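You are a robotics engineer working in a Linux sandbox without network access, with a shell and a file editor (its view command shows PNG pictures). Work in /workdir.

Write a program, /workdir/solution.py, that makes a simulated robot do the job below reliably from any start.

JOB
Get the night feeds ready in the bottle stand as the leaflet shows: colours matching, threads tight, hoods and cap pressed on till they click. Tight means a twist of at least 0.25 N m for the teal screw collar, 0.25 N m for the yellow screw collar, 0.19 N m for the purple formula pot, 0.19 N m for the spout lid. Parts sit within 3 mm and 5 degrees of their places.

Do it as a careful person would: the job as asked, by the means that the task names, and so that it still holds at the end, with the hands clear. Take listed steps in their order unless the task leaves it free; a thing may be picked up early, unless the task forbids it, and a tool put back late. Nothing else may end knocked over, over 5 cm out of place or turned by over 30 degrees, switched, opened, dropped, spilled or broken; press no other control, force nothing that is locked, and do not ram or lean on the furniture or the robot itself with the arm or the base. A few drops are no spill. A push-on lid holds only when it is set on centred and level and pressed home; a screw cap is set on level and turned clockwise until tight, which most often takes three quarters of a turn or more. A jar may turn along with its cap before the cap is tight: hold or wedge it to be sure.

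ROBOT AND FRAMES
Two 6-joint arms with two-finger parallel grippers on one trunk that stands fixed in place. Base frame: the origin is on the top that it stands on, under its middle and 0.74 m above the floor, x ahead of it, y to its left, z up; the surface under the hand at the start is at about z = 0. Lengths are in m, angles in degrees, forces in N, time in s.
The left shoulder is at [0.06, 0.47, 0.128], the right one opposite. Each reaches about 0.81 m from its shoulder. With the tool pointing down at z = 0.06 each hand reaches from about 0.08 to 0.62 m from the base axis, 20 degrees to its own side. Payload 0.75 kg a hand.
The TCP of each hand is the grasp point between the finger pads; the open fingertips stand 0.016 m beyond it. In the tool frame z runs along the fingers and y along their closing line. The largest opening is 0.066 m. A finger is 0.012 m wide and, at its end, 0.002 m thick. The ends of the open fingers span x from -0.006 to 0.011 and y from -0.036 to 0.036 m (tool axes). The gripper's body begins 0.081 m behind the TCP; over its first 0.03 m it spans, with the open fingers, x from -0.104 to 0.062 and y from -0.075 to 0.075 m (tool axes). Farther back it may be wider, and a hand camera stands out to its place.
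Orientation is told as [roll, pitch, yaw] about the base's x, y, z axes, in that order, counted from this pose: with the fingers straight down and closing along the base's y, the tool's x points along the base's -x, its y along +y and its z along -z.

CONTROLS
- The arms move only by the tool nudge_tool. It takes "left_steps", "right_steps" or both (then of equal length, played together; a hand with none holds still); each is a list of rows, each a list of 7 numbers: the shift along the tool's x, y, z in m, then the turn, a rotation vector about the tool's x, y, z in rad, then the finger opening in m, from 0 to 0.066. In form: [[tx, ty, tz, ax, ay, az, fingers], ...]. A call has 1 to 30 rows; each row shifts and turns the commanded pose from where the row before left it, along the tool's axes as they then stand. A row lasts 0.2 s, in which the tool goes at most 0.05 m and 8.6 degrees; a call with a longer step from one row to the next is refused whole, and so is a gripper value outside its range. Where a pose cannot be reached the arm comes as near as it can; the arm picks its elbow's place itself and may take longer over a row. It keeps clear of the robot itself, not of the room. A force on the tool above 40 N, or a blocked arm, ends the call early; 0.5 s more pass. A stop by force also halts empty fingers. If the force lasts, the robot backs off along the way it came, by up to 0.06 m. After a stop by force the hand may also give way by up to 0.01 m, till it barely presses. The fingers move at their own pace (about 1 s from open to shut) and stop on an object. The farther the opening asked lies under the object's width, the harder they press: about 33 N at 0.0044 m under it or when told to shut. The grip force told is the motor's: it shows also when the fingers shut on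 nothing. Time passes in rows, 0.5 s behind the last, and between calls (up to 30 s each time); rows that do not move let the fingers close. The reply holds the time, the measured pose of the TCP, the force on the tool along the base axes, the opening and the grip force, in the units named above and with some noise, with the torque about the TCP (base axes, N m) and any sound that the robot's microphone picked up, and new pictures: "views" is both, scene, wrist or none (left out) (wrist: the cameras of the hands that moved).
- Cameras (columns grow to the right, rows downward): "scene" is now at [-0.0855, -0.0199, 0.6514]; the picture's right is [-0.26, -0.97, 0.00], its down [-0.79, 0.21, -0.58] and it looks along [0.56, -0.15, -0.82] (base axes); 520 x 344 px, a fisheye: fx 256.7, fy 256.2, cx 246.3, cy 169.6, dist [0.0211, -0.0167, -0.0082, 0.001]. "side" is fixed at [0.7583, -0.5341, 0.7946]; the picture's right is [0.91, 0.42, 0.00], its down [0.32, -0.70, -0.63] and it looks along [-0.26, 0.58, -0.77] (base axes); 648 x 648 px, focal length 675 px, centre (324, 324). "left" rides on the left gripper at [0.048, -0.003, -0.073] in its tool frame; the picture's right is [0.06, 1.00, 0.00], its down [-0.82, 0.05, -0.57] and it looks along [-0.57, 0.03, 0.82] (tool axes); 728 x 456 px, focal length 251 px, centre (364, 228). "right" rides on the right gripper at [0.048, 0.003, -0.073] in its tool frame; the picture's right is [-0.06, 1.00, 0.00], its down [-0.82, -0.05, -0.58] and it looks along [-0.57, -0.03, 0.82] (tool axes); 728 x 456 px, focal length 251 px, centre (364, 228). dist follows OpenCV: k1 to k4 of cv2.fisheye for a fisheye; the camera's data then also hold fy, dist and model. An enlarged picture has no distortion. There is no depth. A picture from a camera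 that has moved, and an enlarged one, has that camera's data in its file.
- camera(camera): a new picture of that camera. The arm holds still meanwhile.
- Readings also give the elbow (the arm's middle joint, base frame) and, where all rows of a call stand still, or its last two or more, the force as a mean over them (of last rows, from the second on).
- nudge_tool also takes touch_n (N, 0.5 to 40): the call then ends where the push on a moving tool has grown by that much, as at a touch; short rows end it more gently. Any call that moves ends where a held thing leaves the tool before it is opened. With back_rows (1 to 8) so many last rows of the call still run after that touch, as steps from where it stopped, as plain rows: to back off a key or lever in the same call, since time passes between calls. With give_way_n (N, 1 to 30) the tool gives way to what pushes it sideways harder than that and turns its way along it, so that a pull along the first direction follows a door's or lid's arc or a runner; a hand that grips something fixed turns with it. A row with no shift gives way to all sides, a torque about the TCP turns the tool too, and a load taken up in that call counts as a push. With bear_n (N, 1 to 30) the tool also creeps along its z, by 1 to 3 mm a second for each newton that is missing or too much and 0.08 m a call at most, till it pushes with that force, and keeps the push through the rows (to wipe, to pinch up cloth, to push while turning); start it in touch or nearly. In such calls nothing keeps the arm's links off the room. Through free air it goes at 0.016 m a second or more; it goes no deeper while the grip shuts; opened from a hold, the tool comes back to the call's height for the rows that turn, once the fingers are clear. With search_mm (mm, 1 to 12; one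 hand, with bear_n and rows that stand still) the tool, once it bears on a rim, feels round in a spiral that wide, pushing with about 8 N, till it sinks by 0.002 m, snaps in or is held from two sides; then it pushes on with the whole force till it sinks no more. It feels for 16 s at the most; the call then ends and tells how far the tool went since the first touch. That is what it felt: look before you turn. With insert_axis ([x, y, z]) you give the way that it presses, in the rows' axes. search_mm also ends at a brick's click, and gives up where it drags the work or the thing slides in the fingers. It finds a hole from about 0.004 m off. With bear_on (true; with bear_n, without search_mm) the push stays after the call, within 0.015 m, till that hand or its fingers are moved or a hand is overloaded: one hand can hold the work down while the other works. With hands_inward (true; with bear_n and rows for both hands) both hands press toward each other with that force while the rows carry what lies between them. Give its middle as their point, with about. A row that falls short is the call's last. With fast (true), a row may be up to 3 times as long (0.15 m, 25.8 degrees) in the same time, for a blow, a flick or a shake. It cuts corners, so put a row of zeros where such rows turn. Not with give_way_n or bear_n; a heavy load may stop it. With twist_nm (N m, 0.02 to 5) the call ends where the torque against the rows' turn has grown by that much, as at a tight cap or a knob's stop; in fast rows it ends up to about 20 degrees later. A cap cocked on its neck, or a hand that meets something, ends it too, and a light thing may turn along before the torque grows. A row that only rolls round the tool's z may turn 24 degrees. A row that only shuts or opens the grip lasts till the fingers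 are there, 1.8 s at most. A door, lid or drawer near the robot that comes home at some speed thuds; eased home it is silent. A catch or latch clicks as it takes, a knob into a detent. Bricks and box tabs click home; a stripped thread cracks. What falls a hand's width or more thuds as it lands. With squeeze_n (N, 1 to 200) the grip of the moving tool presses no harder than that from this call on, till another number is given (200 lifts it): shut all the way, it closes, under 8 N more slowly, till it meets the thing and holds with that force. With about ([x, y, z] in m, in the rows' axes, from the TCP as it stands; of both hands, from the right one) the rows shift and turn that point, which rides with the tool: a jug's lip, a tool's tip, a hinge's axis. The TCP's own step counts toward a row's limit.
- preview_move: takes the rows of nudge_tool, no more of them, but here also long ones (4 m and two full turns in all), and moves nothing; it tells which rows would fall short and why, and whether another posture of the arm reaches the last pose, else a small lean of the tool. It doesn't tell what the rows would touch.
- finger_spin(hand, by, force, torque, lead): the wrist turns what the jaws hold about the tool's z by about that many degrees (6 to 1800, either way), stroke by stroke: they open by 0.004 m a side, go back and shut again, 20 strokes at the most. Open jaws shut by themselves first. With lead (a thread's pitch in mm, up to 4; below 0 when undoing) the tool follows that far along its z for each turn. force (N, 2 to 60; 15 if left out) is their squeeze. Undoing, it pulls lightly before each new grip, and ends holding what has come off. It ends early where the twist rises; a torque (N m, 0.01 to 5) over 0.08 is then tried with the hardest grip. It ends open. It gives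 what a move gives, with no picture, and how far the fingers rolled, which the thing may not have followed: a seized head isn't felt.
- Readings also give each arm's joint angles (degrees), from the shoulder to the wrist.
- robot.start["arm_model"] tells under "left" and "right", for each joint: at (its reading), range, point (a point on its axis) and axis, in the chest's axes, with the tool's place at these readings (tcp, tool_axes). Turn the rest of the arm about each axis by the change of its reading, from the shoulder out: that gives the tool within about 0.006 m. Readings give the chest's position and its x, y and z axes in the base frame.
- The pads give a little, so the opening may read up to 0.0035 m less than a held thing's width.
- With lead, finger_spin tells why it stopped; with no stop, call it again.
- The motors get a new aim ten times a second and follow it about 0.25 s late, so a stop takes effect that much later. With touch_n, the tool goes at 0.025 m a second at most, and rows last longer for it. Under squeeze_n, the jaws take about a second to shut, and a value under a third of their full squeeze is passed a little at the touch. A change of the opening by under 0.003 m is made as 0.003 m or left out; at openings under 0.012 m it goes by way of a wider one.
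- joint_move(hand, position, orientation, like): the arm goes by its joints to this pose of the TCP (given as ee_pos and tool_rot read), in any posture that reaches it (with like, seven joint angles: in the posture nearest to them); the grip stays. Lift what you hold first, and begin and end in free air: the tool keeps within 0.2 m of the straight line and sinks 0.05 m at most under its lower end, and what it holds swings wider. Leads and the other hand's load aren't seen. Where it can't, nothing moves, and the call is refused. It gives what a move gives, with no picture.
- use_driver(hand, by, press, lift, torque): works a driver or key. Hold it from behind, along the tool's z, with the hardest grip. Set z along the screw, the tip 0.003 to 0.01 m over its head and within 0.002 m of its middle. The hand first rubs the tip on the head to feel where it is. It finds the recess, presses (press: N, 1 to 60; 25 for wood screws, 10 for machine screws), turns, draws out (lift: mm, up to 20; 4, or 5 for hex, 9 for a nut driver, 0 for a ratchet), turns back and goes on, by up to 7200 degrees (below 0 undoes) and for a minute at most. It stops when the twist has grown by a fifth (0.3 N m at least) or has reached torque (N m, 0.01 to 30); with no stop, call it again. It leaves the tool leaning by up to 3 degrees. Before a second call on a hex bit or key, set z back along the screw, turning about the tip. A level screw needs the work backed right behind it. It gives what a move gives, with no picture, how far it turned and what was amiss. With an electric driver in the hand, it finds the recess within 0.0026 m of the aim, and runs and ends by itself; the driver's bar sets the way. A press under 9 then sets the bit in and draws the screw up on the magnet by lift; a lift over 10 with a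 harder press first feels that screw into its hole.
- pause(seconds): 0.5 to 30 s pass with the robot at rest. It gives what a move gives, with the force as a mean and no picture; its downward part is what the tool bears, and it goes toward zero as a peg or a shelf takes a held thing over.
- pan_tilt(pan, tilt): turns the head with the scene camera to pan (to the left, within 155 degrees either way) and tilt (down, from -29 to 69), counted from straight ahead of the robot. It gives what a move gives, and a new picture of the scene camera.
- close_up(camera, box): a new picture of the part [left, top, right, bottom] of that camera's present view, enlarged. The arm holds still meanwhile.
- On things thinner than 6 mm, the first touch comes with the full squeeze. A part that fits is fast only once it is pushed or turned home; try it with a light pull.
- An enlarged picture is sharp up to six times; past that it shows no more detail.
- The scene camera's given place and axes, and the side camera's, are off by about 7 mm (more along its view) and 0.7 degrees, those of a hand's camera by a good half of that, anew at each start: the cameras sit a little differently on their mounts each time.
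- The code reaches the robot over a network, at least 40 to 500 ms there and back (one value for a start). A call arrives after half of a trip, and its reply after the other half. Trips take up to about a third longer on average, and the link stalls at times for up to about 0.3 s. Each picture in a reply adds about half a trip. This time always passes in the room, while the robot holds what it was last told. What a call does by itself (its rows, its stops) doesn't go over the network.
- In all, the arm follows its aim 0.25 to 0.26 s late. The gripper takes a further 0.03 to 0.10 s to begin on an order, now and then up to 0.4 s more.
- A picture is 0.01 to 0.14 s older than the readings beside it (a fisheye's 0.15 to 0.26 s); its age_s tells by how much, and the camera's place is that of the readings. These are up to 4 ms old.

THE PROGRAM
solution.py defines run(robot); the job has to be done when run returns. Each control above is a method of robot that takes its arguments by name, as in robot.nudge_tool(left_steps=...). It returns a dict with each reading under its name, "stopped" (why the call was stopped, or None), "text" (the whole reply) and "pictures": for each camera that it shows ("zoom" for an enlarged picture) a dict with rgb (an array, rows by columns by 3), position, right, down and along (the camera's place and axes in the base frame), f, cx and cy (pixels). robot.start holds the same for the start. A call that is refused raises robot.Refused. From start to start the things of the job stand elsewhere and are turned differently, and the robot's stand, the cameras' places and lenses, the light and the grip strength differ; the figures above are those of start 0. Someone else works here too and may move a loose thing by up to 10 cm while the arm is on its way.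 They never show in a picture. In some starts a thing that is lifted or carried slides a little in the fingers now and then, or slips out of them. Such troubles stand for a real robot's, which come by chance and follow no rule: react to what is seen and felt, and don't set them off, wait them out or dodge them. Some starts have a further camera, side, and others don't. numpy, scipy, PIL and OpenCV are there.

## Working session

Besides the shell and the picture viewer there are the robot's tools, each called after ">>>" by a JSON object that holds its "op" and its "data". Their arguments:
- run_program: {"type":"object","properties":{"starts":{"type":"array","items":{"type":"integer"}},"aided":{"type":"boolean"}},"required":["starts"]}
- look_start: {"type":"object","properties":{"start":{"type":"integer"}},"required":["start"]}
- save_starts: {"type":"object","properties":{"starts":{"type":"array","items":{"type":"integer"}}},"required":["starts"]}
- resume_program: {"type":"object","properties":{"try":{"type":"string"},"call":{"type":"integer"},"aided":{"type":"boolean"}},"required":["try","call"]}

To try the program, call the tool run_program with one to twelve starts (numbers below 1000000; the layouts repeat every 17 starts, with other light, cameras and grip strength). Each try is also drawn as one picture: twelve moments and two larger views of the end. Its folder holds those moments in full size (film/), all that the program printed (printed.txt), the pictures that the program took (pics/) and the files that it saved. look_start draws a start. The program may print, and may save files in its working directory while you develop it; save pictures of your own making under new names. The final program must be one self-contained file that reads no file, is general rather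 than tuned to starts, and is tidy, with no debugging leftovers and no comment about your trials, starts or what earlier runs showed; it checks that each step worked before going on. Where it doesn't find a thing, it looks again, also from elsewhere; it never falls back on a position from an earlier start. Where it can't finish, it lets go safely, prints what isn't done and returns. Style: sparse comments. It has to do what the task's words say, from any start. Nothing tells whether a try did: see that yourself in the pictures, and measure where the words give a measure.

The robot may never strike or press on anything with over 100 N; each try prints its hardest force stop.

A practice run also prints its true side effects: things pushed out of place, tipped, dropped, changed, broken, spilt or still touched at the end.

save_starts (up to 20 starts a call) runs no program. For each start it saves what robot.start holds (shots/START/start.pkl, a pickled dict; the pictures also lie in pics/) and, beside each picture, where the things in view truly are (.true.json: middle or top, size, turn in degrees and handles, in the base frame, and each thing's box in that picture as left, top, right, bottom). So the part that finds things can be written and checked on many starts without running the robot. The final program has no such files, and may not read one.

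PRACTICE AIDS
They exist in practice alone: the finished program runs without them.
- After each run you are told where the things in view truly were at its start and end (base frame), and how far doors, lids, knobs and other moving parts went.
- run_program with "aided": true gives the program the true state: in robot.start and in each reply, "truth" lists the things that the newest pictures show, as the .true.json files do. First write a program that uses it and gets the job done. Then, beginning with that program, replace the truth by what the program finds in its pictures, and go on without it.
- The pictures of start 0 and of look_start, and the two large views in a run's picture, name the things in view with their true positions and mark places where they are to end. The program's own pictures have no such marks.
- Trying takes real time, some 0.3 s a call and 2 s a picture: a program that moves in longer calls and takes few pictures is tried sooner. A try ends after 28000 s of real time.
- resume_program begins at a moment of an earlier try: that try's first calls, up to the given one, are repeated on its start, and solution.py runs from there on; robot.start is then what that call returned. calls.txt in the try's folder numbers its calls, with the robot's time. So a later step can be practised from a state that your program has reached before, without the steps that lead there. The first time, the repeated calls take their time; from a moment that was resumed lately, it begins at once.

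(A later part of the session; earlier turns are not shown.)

```bash
cd /workdir && cat src/c_vision.py
```

```text
# ---------------------------------------------------------------- pictures

# One finger in the tool frame, y counted from its half of the opening.
FINGER_OUTLINE = MM * np.array([[16.8, 23, -30], [7.5, 3.3, 16.1], [7.5, 0, 16.1], [-1.9, 0, 16.1],
                                [-25.3, 6.5, -48]])
FINGER_HULL = np.vstack([FINGER_OUTLINE, MM * np.array([
    [32, 7, -48], [32, 32, -48], [-27, 7, -52], [-27, 32, -52], [25, 8, -68], [25, 32, -68],
    [-20, 8, -72], [-20, 32, -72]])])


def fingers(points, gap):
    return [(points + [0, gap / 2, 0]) * [1, side, 1] for side in (-1, 1)]


def ramp(x):
    return np.clip(x + 0.5, 0, 1)


class Picture:
    def __init__(self, data, camera):
        self.camera = camera
        self.f = float(data["f"])
        self.centre = np.array([data["cx"], data["cy"]], float) - 0.5
        u, _, vt = np.linalg.svd(np.array([data["right"], data["down"], data["along"]], float).T)
        self.told = pose(u @ vt, data["position"])
        self.image = cv2.GaussianBlur((data["rgb"] * camera.balance).astype(np.float32), (0, 0), 0.7)
        self.hsv = cv2.cvtColor(cv2.GaussianBlur(self.image, (0, 0), 0.6), cv2.COLOR_RGB2HSV)
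        self.size = np.array(self.image.shape[1::-1])
        self.covered = np.zeros(self.image.shape[:2], np.float32)
        self.veil = self.covered + 9
        self.mount, self.gap, self.maps = np.eye(4), 0.0, {}

    def view(self, x):
        return self.camera.view(x, self.told)

    def project(self, points):
        return self.centre + self.f * points[..., :2] / np.maximum(points[..., 2:], 2 * MM)

    def rays(self, uv):
        return np.concatenate([(uv - self.centre) / self.f, np.ones(uv.shape[:-1] + (1,))], -1)

    def inside(self, uv, margin=0):
        return np.all((uv >= margin) & (uv <= self.size - 1 - margin), -1)

    def sample(self, layer, uv):
        if not len(uv):
            return np.zeros(uv.shape[:-1] + layer.shape[2:])
        flat = uv.astype(np.float32).reshape(len(uv), -1, 2)
        found = cv2.remap(layer, flat, None, cv2.INTER_LINEAR, borderMode=cv2.BORDER_REPLICATE)
        return found.reshape(uv.shape[:-1] + layer.shape[2:])

    def likeness(self, colour):
        """How well each pixel matches the colour, from 0 to 1."""
        if colour not in self.maps:
            hue, width, s0, s1, v0, v1 = COLOURS[colour]
            h, s, v = np.moveaxis(self.hsv, -1, 0)
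            self.maps[colour] = (ramp((width - np.abs((h - hue + 180) % 360 - 180)) / (0.35 * width))
                                 * ramp((s - s0) / 0.1) * ramp((s1 - s) / 0.1)
                                 * ramp((v - v0) / 20) * ramp((v1 - v) / 20)).astype(np.float32)
        return self.maps[colour]

    def cover_fingers(self, mount, gap):
        self.mount, self.gap = mount, gap
        for hull in fingers(FINGER_HULL, gap):
            uv = np.clip(self.project(apply(inv(mount), hull)), -9999, 9999).astype(np.int32)
            cv2.fillConvexPoly(self.covered, cv2.convexHull(uv), 1.0)
        self.covered = cv2.dilate(self.covered, np.ones((7, 7)))

    def cover_spheres(self, centres, radii):
        """Notes how far away these spheres (camera frame) block the view."""
        for i in np.argsort(-centres[:, 2]):
            if centres[i, 2] > radii[i] + 0.01:
                size = self.f * (radii[i] + 2 * MM) * norm(centres[i]) / centres[i, 2] ** 2
                cv2.circle(self.veil, self.project(centres[i]).astype(int).tolist(), int(size), centres[i, 2], -1)

    def hidden(self, points):
        uv, between = self.project(points), np.abs(apply(self.mount, points)[:, 1]) < self.gap / 2 - 2 * MM
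        return (self.sample(self.covered, uv) > 0.5) & ~between | (self.sample(self.veil, uv) < points[:, 2])

    def pixel_rates(self, points, normals):
        """Pixels gained along the normals for a shift of the points (camera frame)."""
        depth = points[:, 2:]
        return self.f / depth * np.c_[normals, -(normals * points[:, :2]).sum(1) / depth[:, 0]]

    def normals(self, points, tangents):
        t = unit(self.project(points + 1e-4 * tangents) - self.project(points))
        return np.c_[t[:, 1], -t[:, 0]]


def white_balance(pictures):
    """Gains that make the trays, the least coloured part of the work area, a grey of 110."""
    grid = np.mgrid[0.36:0.65:0.005, -0.42:0.46:0.005, 0:1].reshape(3, -1).T
    pixels = []
    for picture in pictures:
        points = apply(inv(picture.told), grid)
        uv = picture.project(points)
        uv = uv[picture.inside(uv) & (points[:, 2] > 0.05) & (norm(points) < 1.1)]
        pixels.append(picture.sample(picture.image, uv)[picture.sample(picture.covered, uv) < 0.5])
    pixels = np.vstack(pixels)
    pixels = pixels[pixels.max(1) > 0.45 * np.median(pixels.max(1))]
    saturation = 1 - pixels.min(1) / pixels.max(1)
    return 110 / np.median(pixels[saturation <= np.quantile(saturation, 0.2)], 0)


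def find_mount(picture, nominal, gap):
    """The hand camera's true pose in the tool frame, from the outline of the black fingers."""
    points, tangents = [], []
    for side, corners in zip((-1, 1), fingers(FINGER_OUTLINE, gap)):
        for a, count, end in ((0, 24, 0.95), (2, 6, 0.85), (3, 24, 0.7)):
            edge = corners[a + 1] - corners[a]
            points.append(corners[a] + np.linspace(0.1, end, count)[:, None] * edge)
            tangents.append(np.tile(-side * edge, (count, 1)))
    points, tangents = np.vstack(points), np.vstack(tangents)
    prior = np.diag(1 / np.r_[[3.5 * MM] * 3, [0.3 * DEG] * 3] ** 2)
    brightness, x = picture.image.max(-1), np.zeros(6)
    for reach in (30, 25, 20, 12, 8, 5, 3, 2, 2):
        view = inv(nominal @ motion(x))
        seen = apply(view, points)
        uv, normals = picture.project(seen), picture.normals(seen, tangents @ view[:3, :3].T)
        t = np.arange(-reach - 2, reach + 2.1, 0.5)
        line = picture.sample(brightness, uv[:, None] + t[:, None] * normals[:, None])
        rise = (line[:, 6:-2] - line[:, 2:-6]) * (line[:, :-8] < 75)
        best = rise.argmax(1)
        error, strength = t[4:-4][best], np.clip(rise.max(1) / 25, 0, 1)
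        rates = picture.pixel_rates(seen, normals)
        J, sigma, step = -np.c_[rates, np.cross(seen, rates)], max(reach / 4, 0.7), np.zeros(6)
        for _ in range(5):
            weight = strength / (sigma ** 2 + (error - J @ step) ** 2)
            step = np.linalg.solve(prior + J.T @ (J * weight[:, None]), J.T @ (weight * error) - prior @ x)
        x += step
    return nominal @ motion(x), np.mean(strength * (np.abs(error) < 1.1))


def nearest_hits(rays, bodies):
    """For each ray the depth, the body and whether its own colour shows; bodies are (thing, pose)."""
    depth, who = np.full(len(rays), np.inf), np.full(len(rays), -1)
    own, directions = np.zeros(len(rays), bool), unit(rays)
    for k, (thing, A) in enumerate(bodies):
        shape = thing.shape
        middle = A[:3, :3] @ shape.middle + A[:3, 3]
        near = np.nonzero(middle @ middle - (directions @ middle) ** 2 < 1.04 * shape.bound ** 2)[0]
        if len(near):
            t, strip = shape.cast(inv(A)[:3, 3], rays[near] @ A[:3, :3])
            front = t < depth[near]
            depth[near[front]], who[near[front]], own[near[front]] = t[front], k, shape.own[strip[front]]
    return depth, who, own


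def in_view(picture, shape, A):
    middle = A[:3, :3] @ shape.middle + A[:3, 3]
    return middle[2] > 0.03 and picture.inside(picture.project(middle), -shape.bound * picture.f / middle[2])


class Outline:
    """The edges of a thing that should show in a picture. Normals point away from its colour."""

    def __init__(self, picture, thing, A, others):
        self.picture, self.colour = picture, thing.colour
        distance = norm(A[:3, :3] @ thing.shape.middle + A[:3, 3])
        points, tangents = thing.shape.edges(inv(A)[:3, 3], max(3.5 * distance / picture.f, 1.3 * MM))
        seen = apply(A, points)
        uv, normals = picture.project(seen), picture.normals(seen, tangents @ A[:3, :3].T)
        aside = np.maximum(0.4 * MM * picture.f / np.maximum(seen[:, 2:], MM), 0.6) * normals
        bodies = [(thing, A)] + others
        hits = nearest_hits(picture.rays(np.vstack([uv - aside, uv + aside, uv])), bodies)
        depth, who, own = [layer.reshape(3, -1) for layer in hits]
        alike = own & np.array([other.colour == thing.colour for other, _ in bodies])[who]
        keep = (picture.inside(uv, 4) & (seen[:, 2] > 0.02) & (depth[2] > seen[:, 2] - 1.5 * MM)
                & ((who == 0) & own)[:2].any(0) & ~picture.hidden(seen))
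        normals[alike[1] & ~alike[0]] *= -1
        self.points, self.uv, self.normals = points[keep], uv[keep], normals[keep]
        self.outer = ~(alike[0] & alike[1])[keep]

    def candidates(self, reach):
        """Offsets and strengths of the edges that lie along each normal."""
        picture, n = self.picture, self.normals
        t = np.arange(-reach - 3, reach + 4.0)
        line = self.uv[:, None] + t[:, None] * n[:, None]
        band = line[:, :, None] + np.c_[-n[:, 1], n[:, 0]][:, None, None] * np.array([[-1.2], [0], [1.2]])
        rgb = picture.sample(picture.image, band).mean(2)
        shade = "shaded " + self.colour if "shaded " + self.colour in COLOURS else self.colour
        loose, like = [picture.sample(picture.likeness(c), band).mean(2) for c in (shade, self.colour)]
        within, beyond = np.maximum(loose[:, :-6], loose[:, 1:-5]), np.minimum(like[:, 6:], like[:, 5:-1])
        slope = norm(rgb[:, 2:] - rgb[:, :-2])[:, 2:-2] / 2
        contrast = (slope / (0.03 * rgb.max(-1)[:, 3:-3] + 2)) ** 2
        outer = within * (1 - (0.3 if self.colour == "grey" else 0.95) * beyond)
        strength = np.where(self.outer[:, None], outer, 0.4 * within * beyond) * contrast / (1 + contrast)
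        a, b, c = slope[:, :-2], slope[:, 1:-1], slope[:, 2:]
        between = np.clip(0.5 * (a - c) / np.minimum(a - 2 * b + c, -1e-6), -0.5, 0.5)
        return t[4:-4] + between, strength[:, 1:-1] * (b >= a) * (b > c) * picture.inside(line[:, 4:-4], 1)

    def best_shift(self, spread):
        """The shift of the whole outline, within this covariance, that best parts its colour off."""
        reach = np.minimum(3.5 * np.sqrt(np.diag(spread)), 90)
        step = max(1.5, reach.max() / 25)
        shifts = np.mgrid[-reach[0]:reach[0]:step, -reach[1]:reach[1]:step].reshape(2, -1).T
        like = cv2.GaussianBlur(self.picture.likeness(self.colour), (0, 0), step / 2)
        some = np.nonzero(self.outer)[0][::1 + self.outer.sum() // 80]
        uv, n = self.uv[some, None] + shifts, (1 + step) * self.normals[some, None]
        score = (self.picture.sample(like, uv - n) - self.picture.sample(like, uv + n)).mean(0)
        return shifts[np.argmax(score - 0.01 * (shifts @ np.linalg.inv(spread) * shifts).sum(1))]


class Sighting:
    """A thing's pose in the camera frame, fitted to its edges from a guess with a covariance.
    H and g give the cost of small moves from that pose, support the share of edges found."""

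    def __init__(self, picture, thing, guess, spread, others):
        self.A, self.support, self.edges = guess, 0.0, 0
        line = Outline(picture, thing, guess, others)
        self.edges = line.outer.sum()
        if self.edges < 10:
            return
        x, middle = np.zeros(6), np.tile(line.points.mean(0), (2, 1))
        J = self.rates(picture, middle, np.eye(2))
        pixels = J @ spread @ J.T + np.eye(2)
        if np.trace(pixels) > 4.0 ** 2 and thing.colour != "grey":
            x = spread @ J.T @ np.linalg.solve(pixels, line.best_shift(pixels))
        width = np.clip(math.sqrt(np.trace(pixels)), 2.0, 0.04 * np.ptp(line.uv, axis=0).max() + 1.5)
        for width in np.geomspace(width, 1.1, 2 + int(width > 2.5) + int(width > 4.5)):
            self.A = guess @ motion(x)
            line = Outline(picture, thing, self.A, others)
            if line.outer.sum() < 10:
                return
            offsets, strength = line.candidates(int(2.5 * width + 3))
            for _ in range(4):
                self.A = guess @ motion(x)
                now = ((picture.project(apply(self.A, line.points)) - line.uv) * line.normals).sum(1)
                error = offsets - now[:, None]
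                match = strength * np.exp(-0.5 * (error / width) ** 2)
                found = match.sum(1)
                error, found = (match * error).sum(1) / (found + 1e-9), found / (found + 0.15)
                J, weight = self.rates(picture, line.points, line.normals), found / width ** 2
                self.H, self.g = J.T @ (J * weight[:, None]), J.T @ (weight * error)
                x = np.linalg.solve(np.eye(6) + spread @ self.H, spread @ (self.g + self.H @ x))
        self.edges, self.support = line.outer.sum(), found[line.outer].mean()

    def rates(self, picture, points, normals):
        rates = picture.pixel_rates(apply(self.A, points), normals) @ self.A[:3, :3]
        return np.c_[rates, np.cross(points, rates)]


def match_colour(picture, thing, A, others, reach):
    """Slides the thing's coloured area over the picture: the best score and its shift in pixels."""
    shape = thing.shape
    middle = A[:3, :3] @ shape.middle + A[:3, 3]
    radius = shape.bound * picture.f * norm(middle) / middle[2] ** 2
    step = radius / 22
    half, slide = 26, int(reach * picture.f / middle[2] / step) + 1

    def grid(n):
        return picture.project(middle) + step * np.mgrid[-n:n + 1, -n:n + 1][::-1].transpose(1, 2, 0)

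    _, _, own = nearest_hits(picture.rays(grid(half).reshape(-1, 2)), [(thing, A)])
    own = own.reshape(2 * half + 1, -1).astype(np.float32)
    around = cv2.dilate(own, np.ones((9, 9))) - cv2.dilate(own, np.ones((2, 2)))
    uv = grid(half + slide)
    depth, who, theirs = [a.reshape(uv.shape[:2]) for a in nearest_hits(picture.rays(uv.reshape(-1, 2)), others)]
    alike = np.float32(theirs & np.array([other.colour == thing.colour for other, _ in others] + [False])[who])
    free = np.float32((np.minimum(depth, picture.sample(picture.veil, uv)) > middle[2]) & picture.inside(uv)
                      & (picture.sample(picture.covered, uv) + cv2.dilate(alike, np.ones((3, 3))) < 0.5))
    seen = picture.sample(picture.likeness(thing.colour), uv) * free
    hit, shown, spill = [cv2.matchTemplate(a, b, cv2.TM_CCORR) for a, b in
                         ((seen, own), (free, own), (seen, around))]
    score = hit / (0.75 * shown + 0.25 * own.sum() + 1.5 * spill + 1)
    row, column = np.unravel_index(score.argmax(), score.shape)
    return score[row, column], step * (np.array([column, row]) - slide)
```

```bash
cd /workdir && cat src/d_world.py
```

```text
# ---------------------------------------------------------------- where things are

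TRAY_FLOOR, STAND_FLOOR = 0.004, 0.0124
UNMATCHED = ("vent", "teat", "top pot", "lid", "cap")
WORK_AREA = np.array([[0.27, -0.56], [0.72, 0.60]])
TABLE_GRID = np.mgrid[0.3:0.5:0.005, -0.36:0.36:0.005, 0:1][..., 0].transpose(1, 2, 0)


def uncertainty(pivot, across, along, tilt):
    """Covariance of a pose in its own frame, tilting about the pivot."""
    lever = np.eye(6)
    lever[:3, 3:] = np.cross(np.eye(3), pivot)
    return lever @ np.diag(np.array([across, across, along, tilt, tilt, 0.0]) ** 2) @ lever.T


def lying_tilt(shape):
    """The tilt at which a shape lies on its side, and how high its origin then is."""
    tilts = DEG * np.arange(60, 121)[:, None]
    r, z = shape.points.T
    sink = (r * np.sin(tilts) - z * np.cos(tilts)).max(1)
    low = np.argmin(sink + 0.5 * shape.height * np.cos(tilts[:, 0]))
    return tilts[low, 0], sink[low]


class Thing:
    """T is the pose of its foot in the frame of its holder: an arm, a thing below it, or the base.
    seen is the share of its edges that the last picture showed, or zero."""

    def __init__(self, world, kind, colour):
        self.kind, self.colour, self.shape = kind, colour, SHAPES[kind]
        self.name = f"{colour} {kind}"
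        self.below, self.touch, self.rest, self.home = SEATS.get(kind, (None, 0, 0, 0))
        self.at = world.allot(np.zeros(6))
        self.T = self.holder = self.seat = None
        self.seen, self.turned, self.missed, self.fast = 0.0, 0.0, False, False
        world.things.append(self)

    def place(self, x):
        T = self.T @ motion(x[..., self.at])
        return self.holder.place(x) @ T if self.holder else T

    def states(self):
        return np.r_[self.at, self.holder.states()] if self.holder else self.at

    def root(self):
        return self.holder.root() if isinstance(self.holder, Thing) else self

    def gripped(self):
        return self.root().holder is not None

    def fits(self, seat):
        return seat.kind == self.below and (seat.colour == self.colour or self.kind in UNMATCHED)

    def pivot(self):
        """Where it tilts: between the fingers, or else about its middle."""
        in_hand = self.holder and self.root() is self
        return UP * apply(inv(self.T), FINGER_OUTLINE[1:2])[0] if in_hand else self.shape.middle

    def rests(self, fallen):
        """Poses that the thing may have on the table, at x = y = 0."""
        if self.kind == "ring":
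            return [pose(p=UP * STAND_FLOOR)]
        poses = [pose(p=UP * TRAY_FLOOR)]
        if fallen or self.kind == "vent":
            tilt, height = lying_tilt(self.shape)
            poses += [pose(rot_about(2, a) @ rot_about(1, tilt), UP * (height + TRAY_FLOOR))
                      for a in np.arange(24) * math.pi / 12]
        if fallen:
            poses.append(pose(rot_about(1, math.pi), UP * (self.shape.height + TRAY_FLOOR)))
        return poses


class World:
    """A Kalman filter over the poses of the things and the errors of the arms and cameras."""

    def __init__(self):
        self.x, self.P, self.things = np.zeros(0), np.zeros((0, 0)), []
        self.wood = np.full(TABLE_GRID.shape[:2], 0.8)

    def allot(self, sigmas, mean=0.0):
        at = len(self.x) + np.arange(len(sigmas))
        self.x, self.P = np.pad(self.x, (0, len(at))), np.pad(self.P, (0, len(at)))
        self.x[at], self.P[at, at] = mean, np.square(sigmas)
        return at

    def put(self, thing, T, spread, holder=None):
        thing.T, thing.holder, thing.missed = T, holder, False
        self.P[thing.at], self.P[:, thing.at] = 0, 0
        self.P[np.ix_(thing.at, thing.at)] = spread

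    def loosen(self, thing, across, along, tilt):
        self.P[np.ix_(thing.at, thing.at)] += uncertainty(thing.pivot(), across, along, tilt)

    def fade(self, at, sigmas, kept):
        self.x[at] *= kept
        self.P[at] *= kept
        self.P[:, at] *= kept
        self.P[at, at] += (1 - kept ** 2) * np.square(sigmas)

    def where(self, thing):
        return thing.place(self.x)

    def known(self):
        return [thing for thing in self.things if thing.T is not None]

    def tower(self, thing):
        """The thing and all that sits on it, with their poses in its frame."""
        return [(thing, np.eye(4))] + [(top, part.T @ T) for part in self.known() if part.holder is thing
                                       for top, T in self.tower(part)]

    def column(self, T):
        return [thing for thing in self.known() if norm((self.where(thing) - T)[:2, 3]) < 0.02]

    def sits(self, thing, seat):
        T = inv(self.where(seat)) @ self.where(thing)
        return (norm(T[:2, 3]) < 4 * MM and tilt_of(T) < 6 * DEG
                and thing.home - 3.5 * MM < T[2, 3] < thing.rest + 3.5 * MM)

    def attach(self, thing, seat):
        """From now on the thing goes where its seat goes; a jar in its ring stays free."""
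        thing.seat = seat
        if seat.kind != "ring":
            x, y, z = (inv(self.where(seat)) @ self.where(thing))[:3, 3]
            T = pose(p=(x / 3, y / 3, np.clip(z, thing.home - MM, thing.rest + MM)))
            self.put(thing, T, uncertainty(np.zeros(3), 0.5 * MM, 0.5 * MM, 0.3 * DEG), seat)

    def detach(self, thing, doubt):
        """The thing is on its own again; just over the table or a ring's floor, it stands level."""
        T, spread = self.where(thing), uncertainty(thing.shape.middle, doubt, doubt, 1.3 * DEG * doubt / MM)
        floor = STAND_FLOOR * any(other.kind == "ring" for other in self.column(T))
        if abs(T[2, 3] - floor) < 5 * MM and tilt_of(T) < 6 * DEG and thing.kind != "vent":
            T = spun_like(pose(p=np.r_[T[:2, 3], floor]), T)
            spread = uncertainty(np.zeros(3), doubt, 0.4 * MM, 0.1 * DEG)
        self.put(thing, T, spread)
        thing.seat = None

    def relative(self, picture, thing):
        """The thing's pose in the camera frame and its derivative by the state."""
        at = np.union1d(np.r_[picture.camera.at, picture.camera.swell], thing.states())
        x = np.tile(self.x, (len(at) + 1, 1))
        x[1 + np.arange(len(at)), at] += 1e-6
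        A = inv(picture.view(x)) @ thing.place(x)
        middle = A[:, :3, :3] @ thing.shape.middle + A[:, :3, 3]
        pixels = picture.f * thing.shape.radius / norm(middle[0])
        A = moved(A, -middle * x[:, picture.camera.swell] / pixels)
        G = np.zeros((6, len(self.x)))
        G[:, at] = offset(inv(A[0]) @ A[1:]).T / 1e-6
        return A[0], G

    def bodies(self, picture, but=()):
        view = inv(picture.view(self.x))
        bodies = [(thing, view @ self.where(thing)) for thing in self.known() if thing not in but]
        return [(thing, A) for thing, A in bodies if in_view(picture, thing.shape, A)]

    @staticmethod
    def fit_error(picture, thing, A):
        """What a fit to edges gets wrong however many edges it has. A gripped teat is squashed."""
        shape, squashed = thing.shape, thing.kind == "teat" and thing.gripped() and thing.root() is thing
        sight = shape.middle - inv(A)[:3, 3]
        across = (0.8 if squashed else 0.2) * MM + 0.25 * norm(sight) / picture.f
        spread = uncertainty(shape.middle, across, across, 0.4 * DEG + across / shape.bound)
        spread[:3, :3] += np.outer(sight, sight) * (0.003 + 0.7 * across / shape.radius) ** 2
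        return spread

    def correct(self, picture, sightings, x0, P0):
        for _ in range(3):
            info, pull = np.zeros_like(P0), np.zeros_like(x0)
            for thing, sighting in sightings:
                A, G = self.relative(picture, thing)
                soften = np.linalg.inv(np.eye(6) + sighting.H @ self.fit_error(picture, thing, A))
                error = G @ (self.x - x0) - offset(inv(sighting.A) @ A)
                info += G.T @ soften @ sighting.H @ G
                pull += G.T @ soften @ (sighting.g + sighting.H @ error)
            P = np.linalg.solve(np.eye(len(x0)) + P0 @ info, P0)
            self.x, self.P = x0 + P @ pull, (P + P.T) / 2

    def observe(self, picture, but=()):
        """Fits the things in view, the plainest first, and corrects the state by them."""
        def plainness(body):
            thing, A = body
            faint = thing.colour in ("grey", "cream", "white") or thing.gripped()
            return faint, norm(A[:3, 3]) / thing.shape.radius / picture.inside(picture.project(A[:3, 3])).clip(0.3)

        for thing in self.things:
            thing.seen = 0.0
        x0, P0, sightings = self.x.copy(), self.P.copy(), []
        for thing, A in sorted(self.bodies(picture, but), key=plainness):
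            if thing.shape.radius * picture.f / norm(A[:3, 3]) < 9:
                continue
            A, G = self.relative(picture, thing)
            spread = G @ self.P @ G.T + self.fit_error(picture, thing, A)
            others = self.bodies(picture, but=[thing])
            for slack, needed in ((0.7, 0.45), (4.0, 0.58)):
                rocks = thing.kind not in ("ring", "peg")
                loose = uncertainty(thing.pivot(), slack * MM, rocks * slack * MM / 2, rocks * 1.5 * slack * DEG)
                sighting = Sighting(picture, thing, A, spread + loose, others)
                if sighting.edges < 15 or sighting.support > needed:
                    break
            thing.sighting = sighting
            if sighting.edges < 15 or sighting.support <= needed:
                thing.missed |= sighting.edges > 40 and sighting.support < 0.3
                continue
            shift = offset(inv(A) @ sighting.A)
            if shift @ np.linalg.solve(np.eye(6) + sighting.H @ spread, sighting.H @ shift) > 25:
                root = thing.root()
                if any(other.root() is root for other, _ in sightings):
                    continue
                P0[np.ix_(root.at, root.at)] += 2 * loose
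            thing.seen, thing.missed = sighting.support, thing.missed and sighting.support < 0.6
            sightings.append((thing, sighting))
            self.correct(picture, sightings, x0, P0)
        for thing in self.known():
            thing.T = thing.T @ motion(self.x[thing.at])
            self.x[thing.at] = 0

    def on_table(self, picture, thing, rest, pixel, level=0.5):
        """The resting pose, slid so that the axis at this share of the height shows at the pixel."""
        C = picture.view(self.x)
        ray = C[:3, :3] @ picture.rays(pixel)
        point = rest[:3, 2] * level * thing.shape.height + rest[:3, 3]
        return moved(rest, C[:3, 3] + ray * (point[2] - C[2, 3]) / min(ray[2], -1e-3) - point)

    def blobs(self, picture, thing, like, least, most):
        """Pixels of the patches of a mask that lie in the work area, off the stand, and have a fitting area."""
        _, _, sizes, centres = cv2.connectedComponentsWithStats((like > 0.5).astype(np.uint8))
        eye = picture.view(self.x)[:3, 3]
        stand = [self.where(ring)[:3, 3] for ring in self.known() if ring.kind == "ring" != thing.kind]
        for size, centre in zip(sizes[1:, cv2.CC_STAT_AREA], centres[1:]):
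            spot = self.on_table(picture, thing, pose(), centre)[:3, 3]
            area = size * (norm(spot - eye) / picture.f / MM) ** 2
            if (least < area < most and np.all((spot[:2] > WORK_AREA[0]) & (spot[:2] < WORK_AREA[1]))
                    and all(norm(spot - ring) > 0.065 for ring in stand)):
                yield centre

    def floor_under(self, picture, T, radius):
        """The height of the top around a thing, or None where tray and table both show."""
        a = np.arange(32) * math.pi / 16
        around = np.c_[T[:2, 3] + (radius + 8 * MM) * np.c_[np.cos(a), np.sin(a)], 0 * a]
        uv = picture.project(apply(inv(picture.view(self.x)), around))
        grey, wood = [picture.sample(picture.likeness(c), uv).sum() for c in ("grey", "wood")]
        return TRAY_FLOOR if grey > 2.5 * wood + 4 else 0.0 if wood > 4 * grey + 4 else None

    def map_table(self, picture):
        """Notes where a picture shows the bare wooden table, and where it does not."""
        points = apply(inv(picture.view(self.x)), TABLE_GRID.reshape(-1, 3))
        uv = picture.project(points)
        shown = picture.inside(uv) & (nearest_hits(picture.rays(uv), self.bodies(picture))[1] < 0)
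        self.wood.flat[shown] = picture.sample(picture.likeness("wood"), uv[shown, None])[:, 0]

    def bare(self, points):
        cells = np.rint((points - TABLE_GRID[0, 0])[..., :2] / 0.005).astype(int)
        return self.wood[cells[..., 0], cells[..., 1]]

    def unexplained(self, picture, like, others):
        uv = np.argwhere(like > 0.1)[:, ::-1]
        _, who, _ = nearest_hits(picture.rays(uv.astype(float)), others)
        taken = picture.covered.copy()
        taken[uv[who >= 0, 1], uv[who >= 0, 0]] = 1
        return like * (1 - cv2.dilate(taken, np.ones((3, 3))))

    def on_top(self, picture, thing, others, fallen):
        """Poses on the table or a tray that fit the picture's patches of the thing's colour."""
        view, shape = inv(picture.view(self.x)), thing.shape
        like = self.unexplained(picture, picture.likeness(thing.colour), others)
        for centre in self.blobs(picture, thing, like, 80, 12000):
            tried = []
            for rest in thing.rests(fallen):
                A = view @ self.on_table(picture, thing, rest, centre)
                if in_view(picture, shape, A):
                    score, shift = match_colour(picture, thing, A, others, 0.7 * shape.bound)
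                    tried.append((score, rest, centre + shift))
            for score, rest, pixel in sorted(tried, key=lambda t: -t[0])[:3]:
                T = self.on_table(picture, thing, rest, pixel)
                if tilt_of(T) > 20 * DEG:
                    yield score, T, uncertainty(shape.middle, 3 * MM, 3 * MM, 7 * DEG)
                    continue
                floor = STAND_FLOOR if thing.kind == "ring" else self.floor_under(picture, T, shape.radius)
                T = self.on_table(picture, thing, pose(p=UP * (2 * MM if floor is None else floor)), pixel)
                up, tilt = (2, 2) if floor is None or thing.kind == "vent" else (0.3, 0.1)
                yield score, T, uncertainty(shape.middle, 5 * MM, up * MM, tilt * DEG)

    def near_seats(self, picture, thing, others, fallen):
        """Poses of a thing that has gone astray: as before, or level or askew on a seat."""
        view, shape, poses = inv(picture.view(self.x)), thing.shape, [self.where(thing)]
        for seat in filter(thing.fits, self.known()):
            T = along(self.where(seat), thing.rest)
            poses += [T] + [along(T, 0.15 * shape.radius + shape.height / 2)
                            @ along(pose(rot(tilt * DEG * rot_about(2, a)[0])), -shape.height / 2)
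                            for tilt, count in ((15, 6), (38, 10), (62, 14)) if fallen
                            for a in np.arange(count) * math.tau / count]
        spread = uncertainty(shape.middle, 3 * MM, 2 * MM, (7 if fallen else 2) * DEG)
        tried = [(1.1 * match_colour(picture, thing, view @ T, others, 5 * MM)[0], T, spread)
                 for T in poses if in_view(picture, shape, view @ T)]
        return sorted(tried, key=lambda t: -t[0])[:10]

    def candidates(self, picture, thing, fallen):
        """Score, pose and covariance for each place where a picture may show the thing."""
        C, others = picture.view(self.x), self.bodies(picture, but=[part for part, _ in self.tower(thing)])
        for source in (self.on_top,) if thing.T is None else (self.on_top, self.near_seats):
            for score, T, spread in source(picture, thing, others, fallen):
                if score > 0.3:
                    sighting = Sighting(picture, thing, inv(C) @ T, spread, others)
                    whole = picture.inside(picture.project(apply(sighting.A, thing.shape.skin))).mean()
                    yield math.sqrt(score * sighting.support) * whole, C @ sighting.A, spread

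    def astray(self):
        return [thing for thing in self.things if thing.kind != "peg" and not thing.fast
                and (thing.T is None or thing.missed)]

    def search(self, pictures, fallen, needed):
        """Places the things gone astray that the pictures show, the surest first."""
        wanted, found = self.astray(), {}
        while wanted:
            for thing in wanted:
                if thing not in found:
                    found[thing] = max([c for p in pictures for c in self.candidates(p, thing, fallen)],
                                       key=lambda c: c[0], default=(0, pose(), None))
            thing = max(wanted, key=lambda t: found[t][0])
            score, T, spread = found[thing]
            if score < needed:
                break
            thing.score = score
            change = inv(T) @ self.where(thing) if thing.T is not None else None
            if change is not None and norm(change[:3, 3]) < 4 * MM and tilt_of(change) < 5 * DEG:
                self.loosen(thing, MM, MM, DEG)
                thing.missed = False
            else:
                self.put(thing, T, spread + uncertainty(thing.shape.middle, 0.01, 0, 0))
                thing.seat = None
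            wanted.remove(thing)
            found = {other: best for other, best in found.items() if other.colour != thing.colour
                     and other.T is None and norm(best[1][:3, 3] - T[:3, 3]) > 0.12}

    def find(self, pictures):
        """Brings the whole state up to date with the pictures, and notes what sits on what."""
        for picture in pictures:
            self.observe(picture, but=self.astray())
        for fallen, needed in ((False, 0.7), (True, 0.7), (False, 0.5), (True, 0.55)):
            before = self.astray()
            self.search(pictures, fallen, needed)
            for picture in pictures if self.astray() != before else []:
                self.observe(picture, but=self.astray())
        self.search_pegs(pictures)
        for picture in pictures:
            self.observe(picture)
        for thing in self.known():
            if thing.holder is None and not thing.missed:
                thing.seat = None
                for seat in filter(thing.fits, self.known()):
                    if self.sits(thing, seat):
                        self.attach(thing, seat)

    def search_pegs(self, pictures):
        """Pegs show by their dark bores, or by a vent that stands in them."""
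        for peg in [thing for thing in self.things if thing.kind == "peg" and thing.T is None]:
            spread, rest = uncertainty(peg.shape.middle, 2 * MM, 0.3 * MM, 0.3 * DEG), pose(p=UP * TRAY_FLOOR)
            found = [(1.0, moved(rest, self.where(vent)[:3, 3] * [1, 1, 0])) for vent in self.known()
                     if vent.kind == "vent" and vent.seat is None and tilt_of(self.where(vent)) < 15 * DEG]
            for picture in pictures:
                C, others, value = picture.view(self.x), self.bodies(picture), picture.hsv[..., 2]
                size = int(13 * MM * picture.f / norm(C[:3, 3] - [0.58, -0.2, 0.04])) | 1
                dip = cv2.morphologyEx(value, cv2.MORPH_BLACKHAT, np.ones((size, size)))
                bores = self.unexplained(picture, 1.0 * (dip > 40) * (value < 55), others)
                for centre in self.blobs(picture, peg, bores, 12, 110):
                    A = inv(C) @ self.on_table(picture, peg, rest, centre, 1.0)
                    sighting = Sighting(picture, peg, A, spread, others)
                    found.append((sighting.support, C @ sighting.A))
            taken = [self.where(other)[:3, 3] for other in self.known() if other.kind == "peg"]
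            found = [(s, T) for s, T in found if s > 0.55 and all(norm(T[:3, 3] - p) > 0.03 for p in taken)]
            if found:
                peg.score, T = max(found, key=lambda c: c[0])
                self.put(peg, T, spread + uncertainty(peg.shape.middle, 0.01, 0, 0))
```

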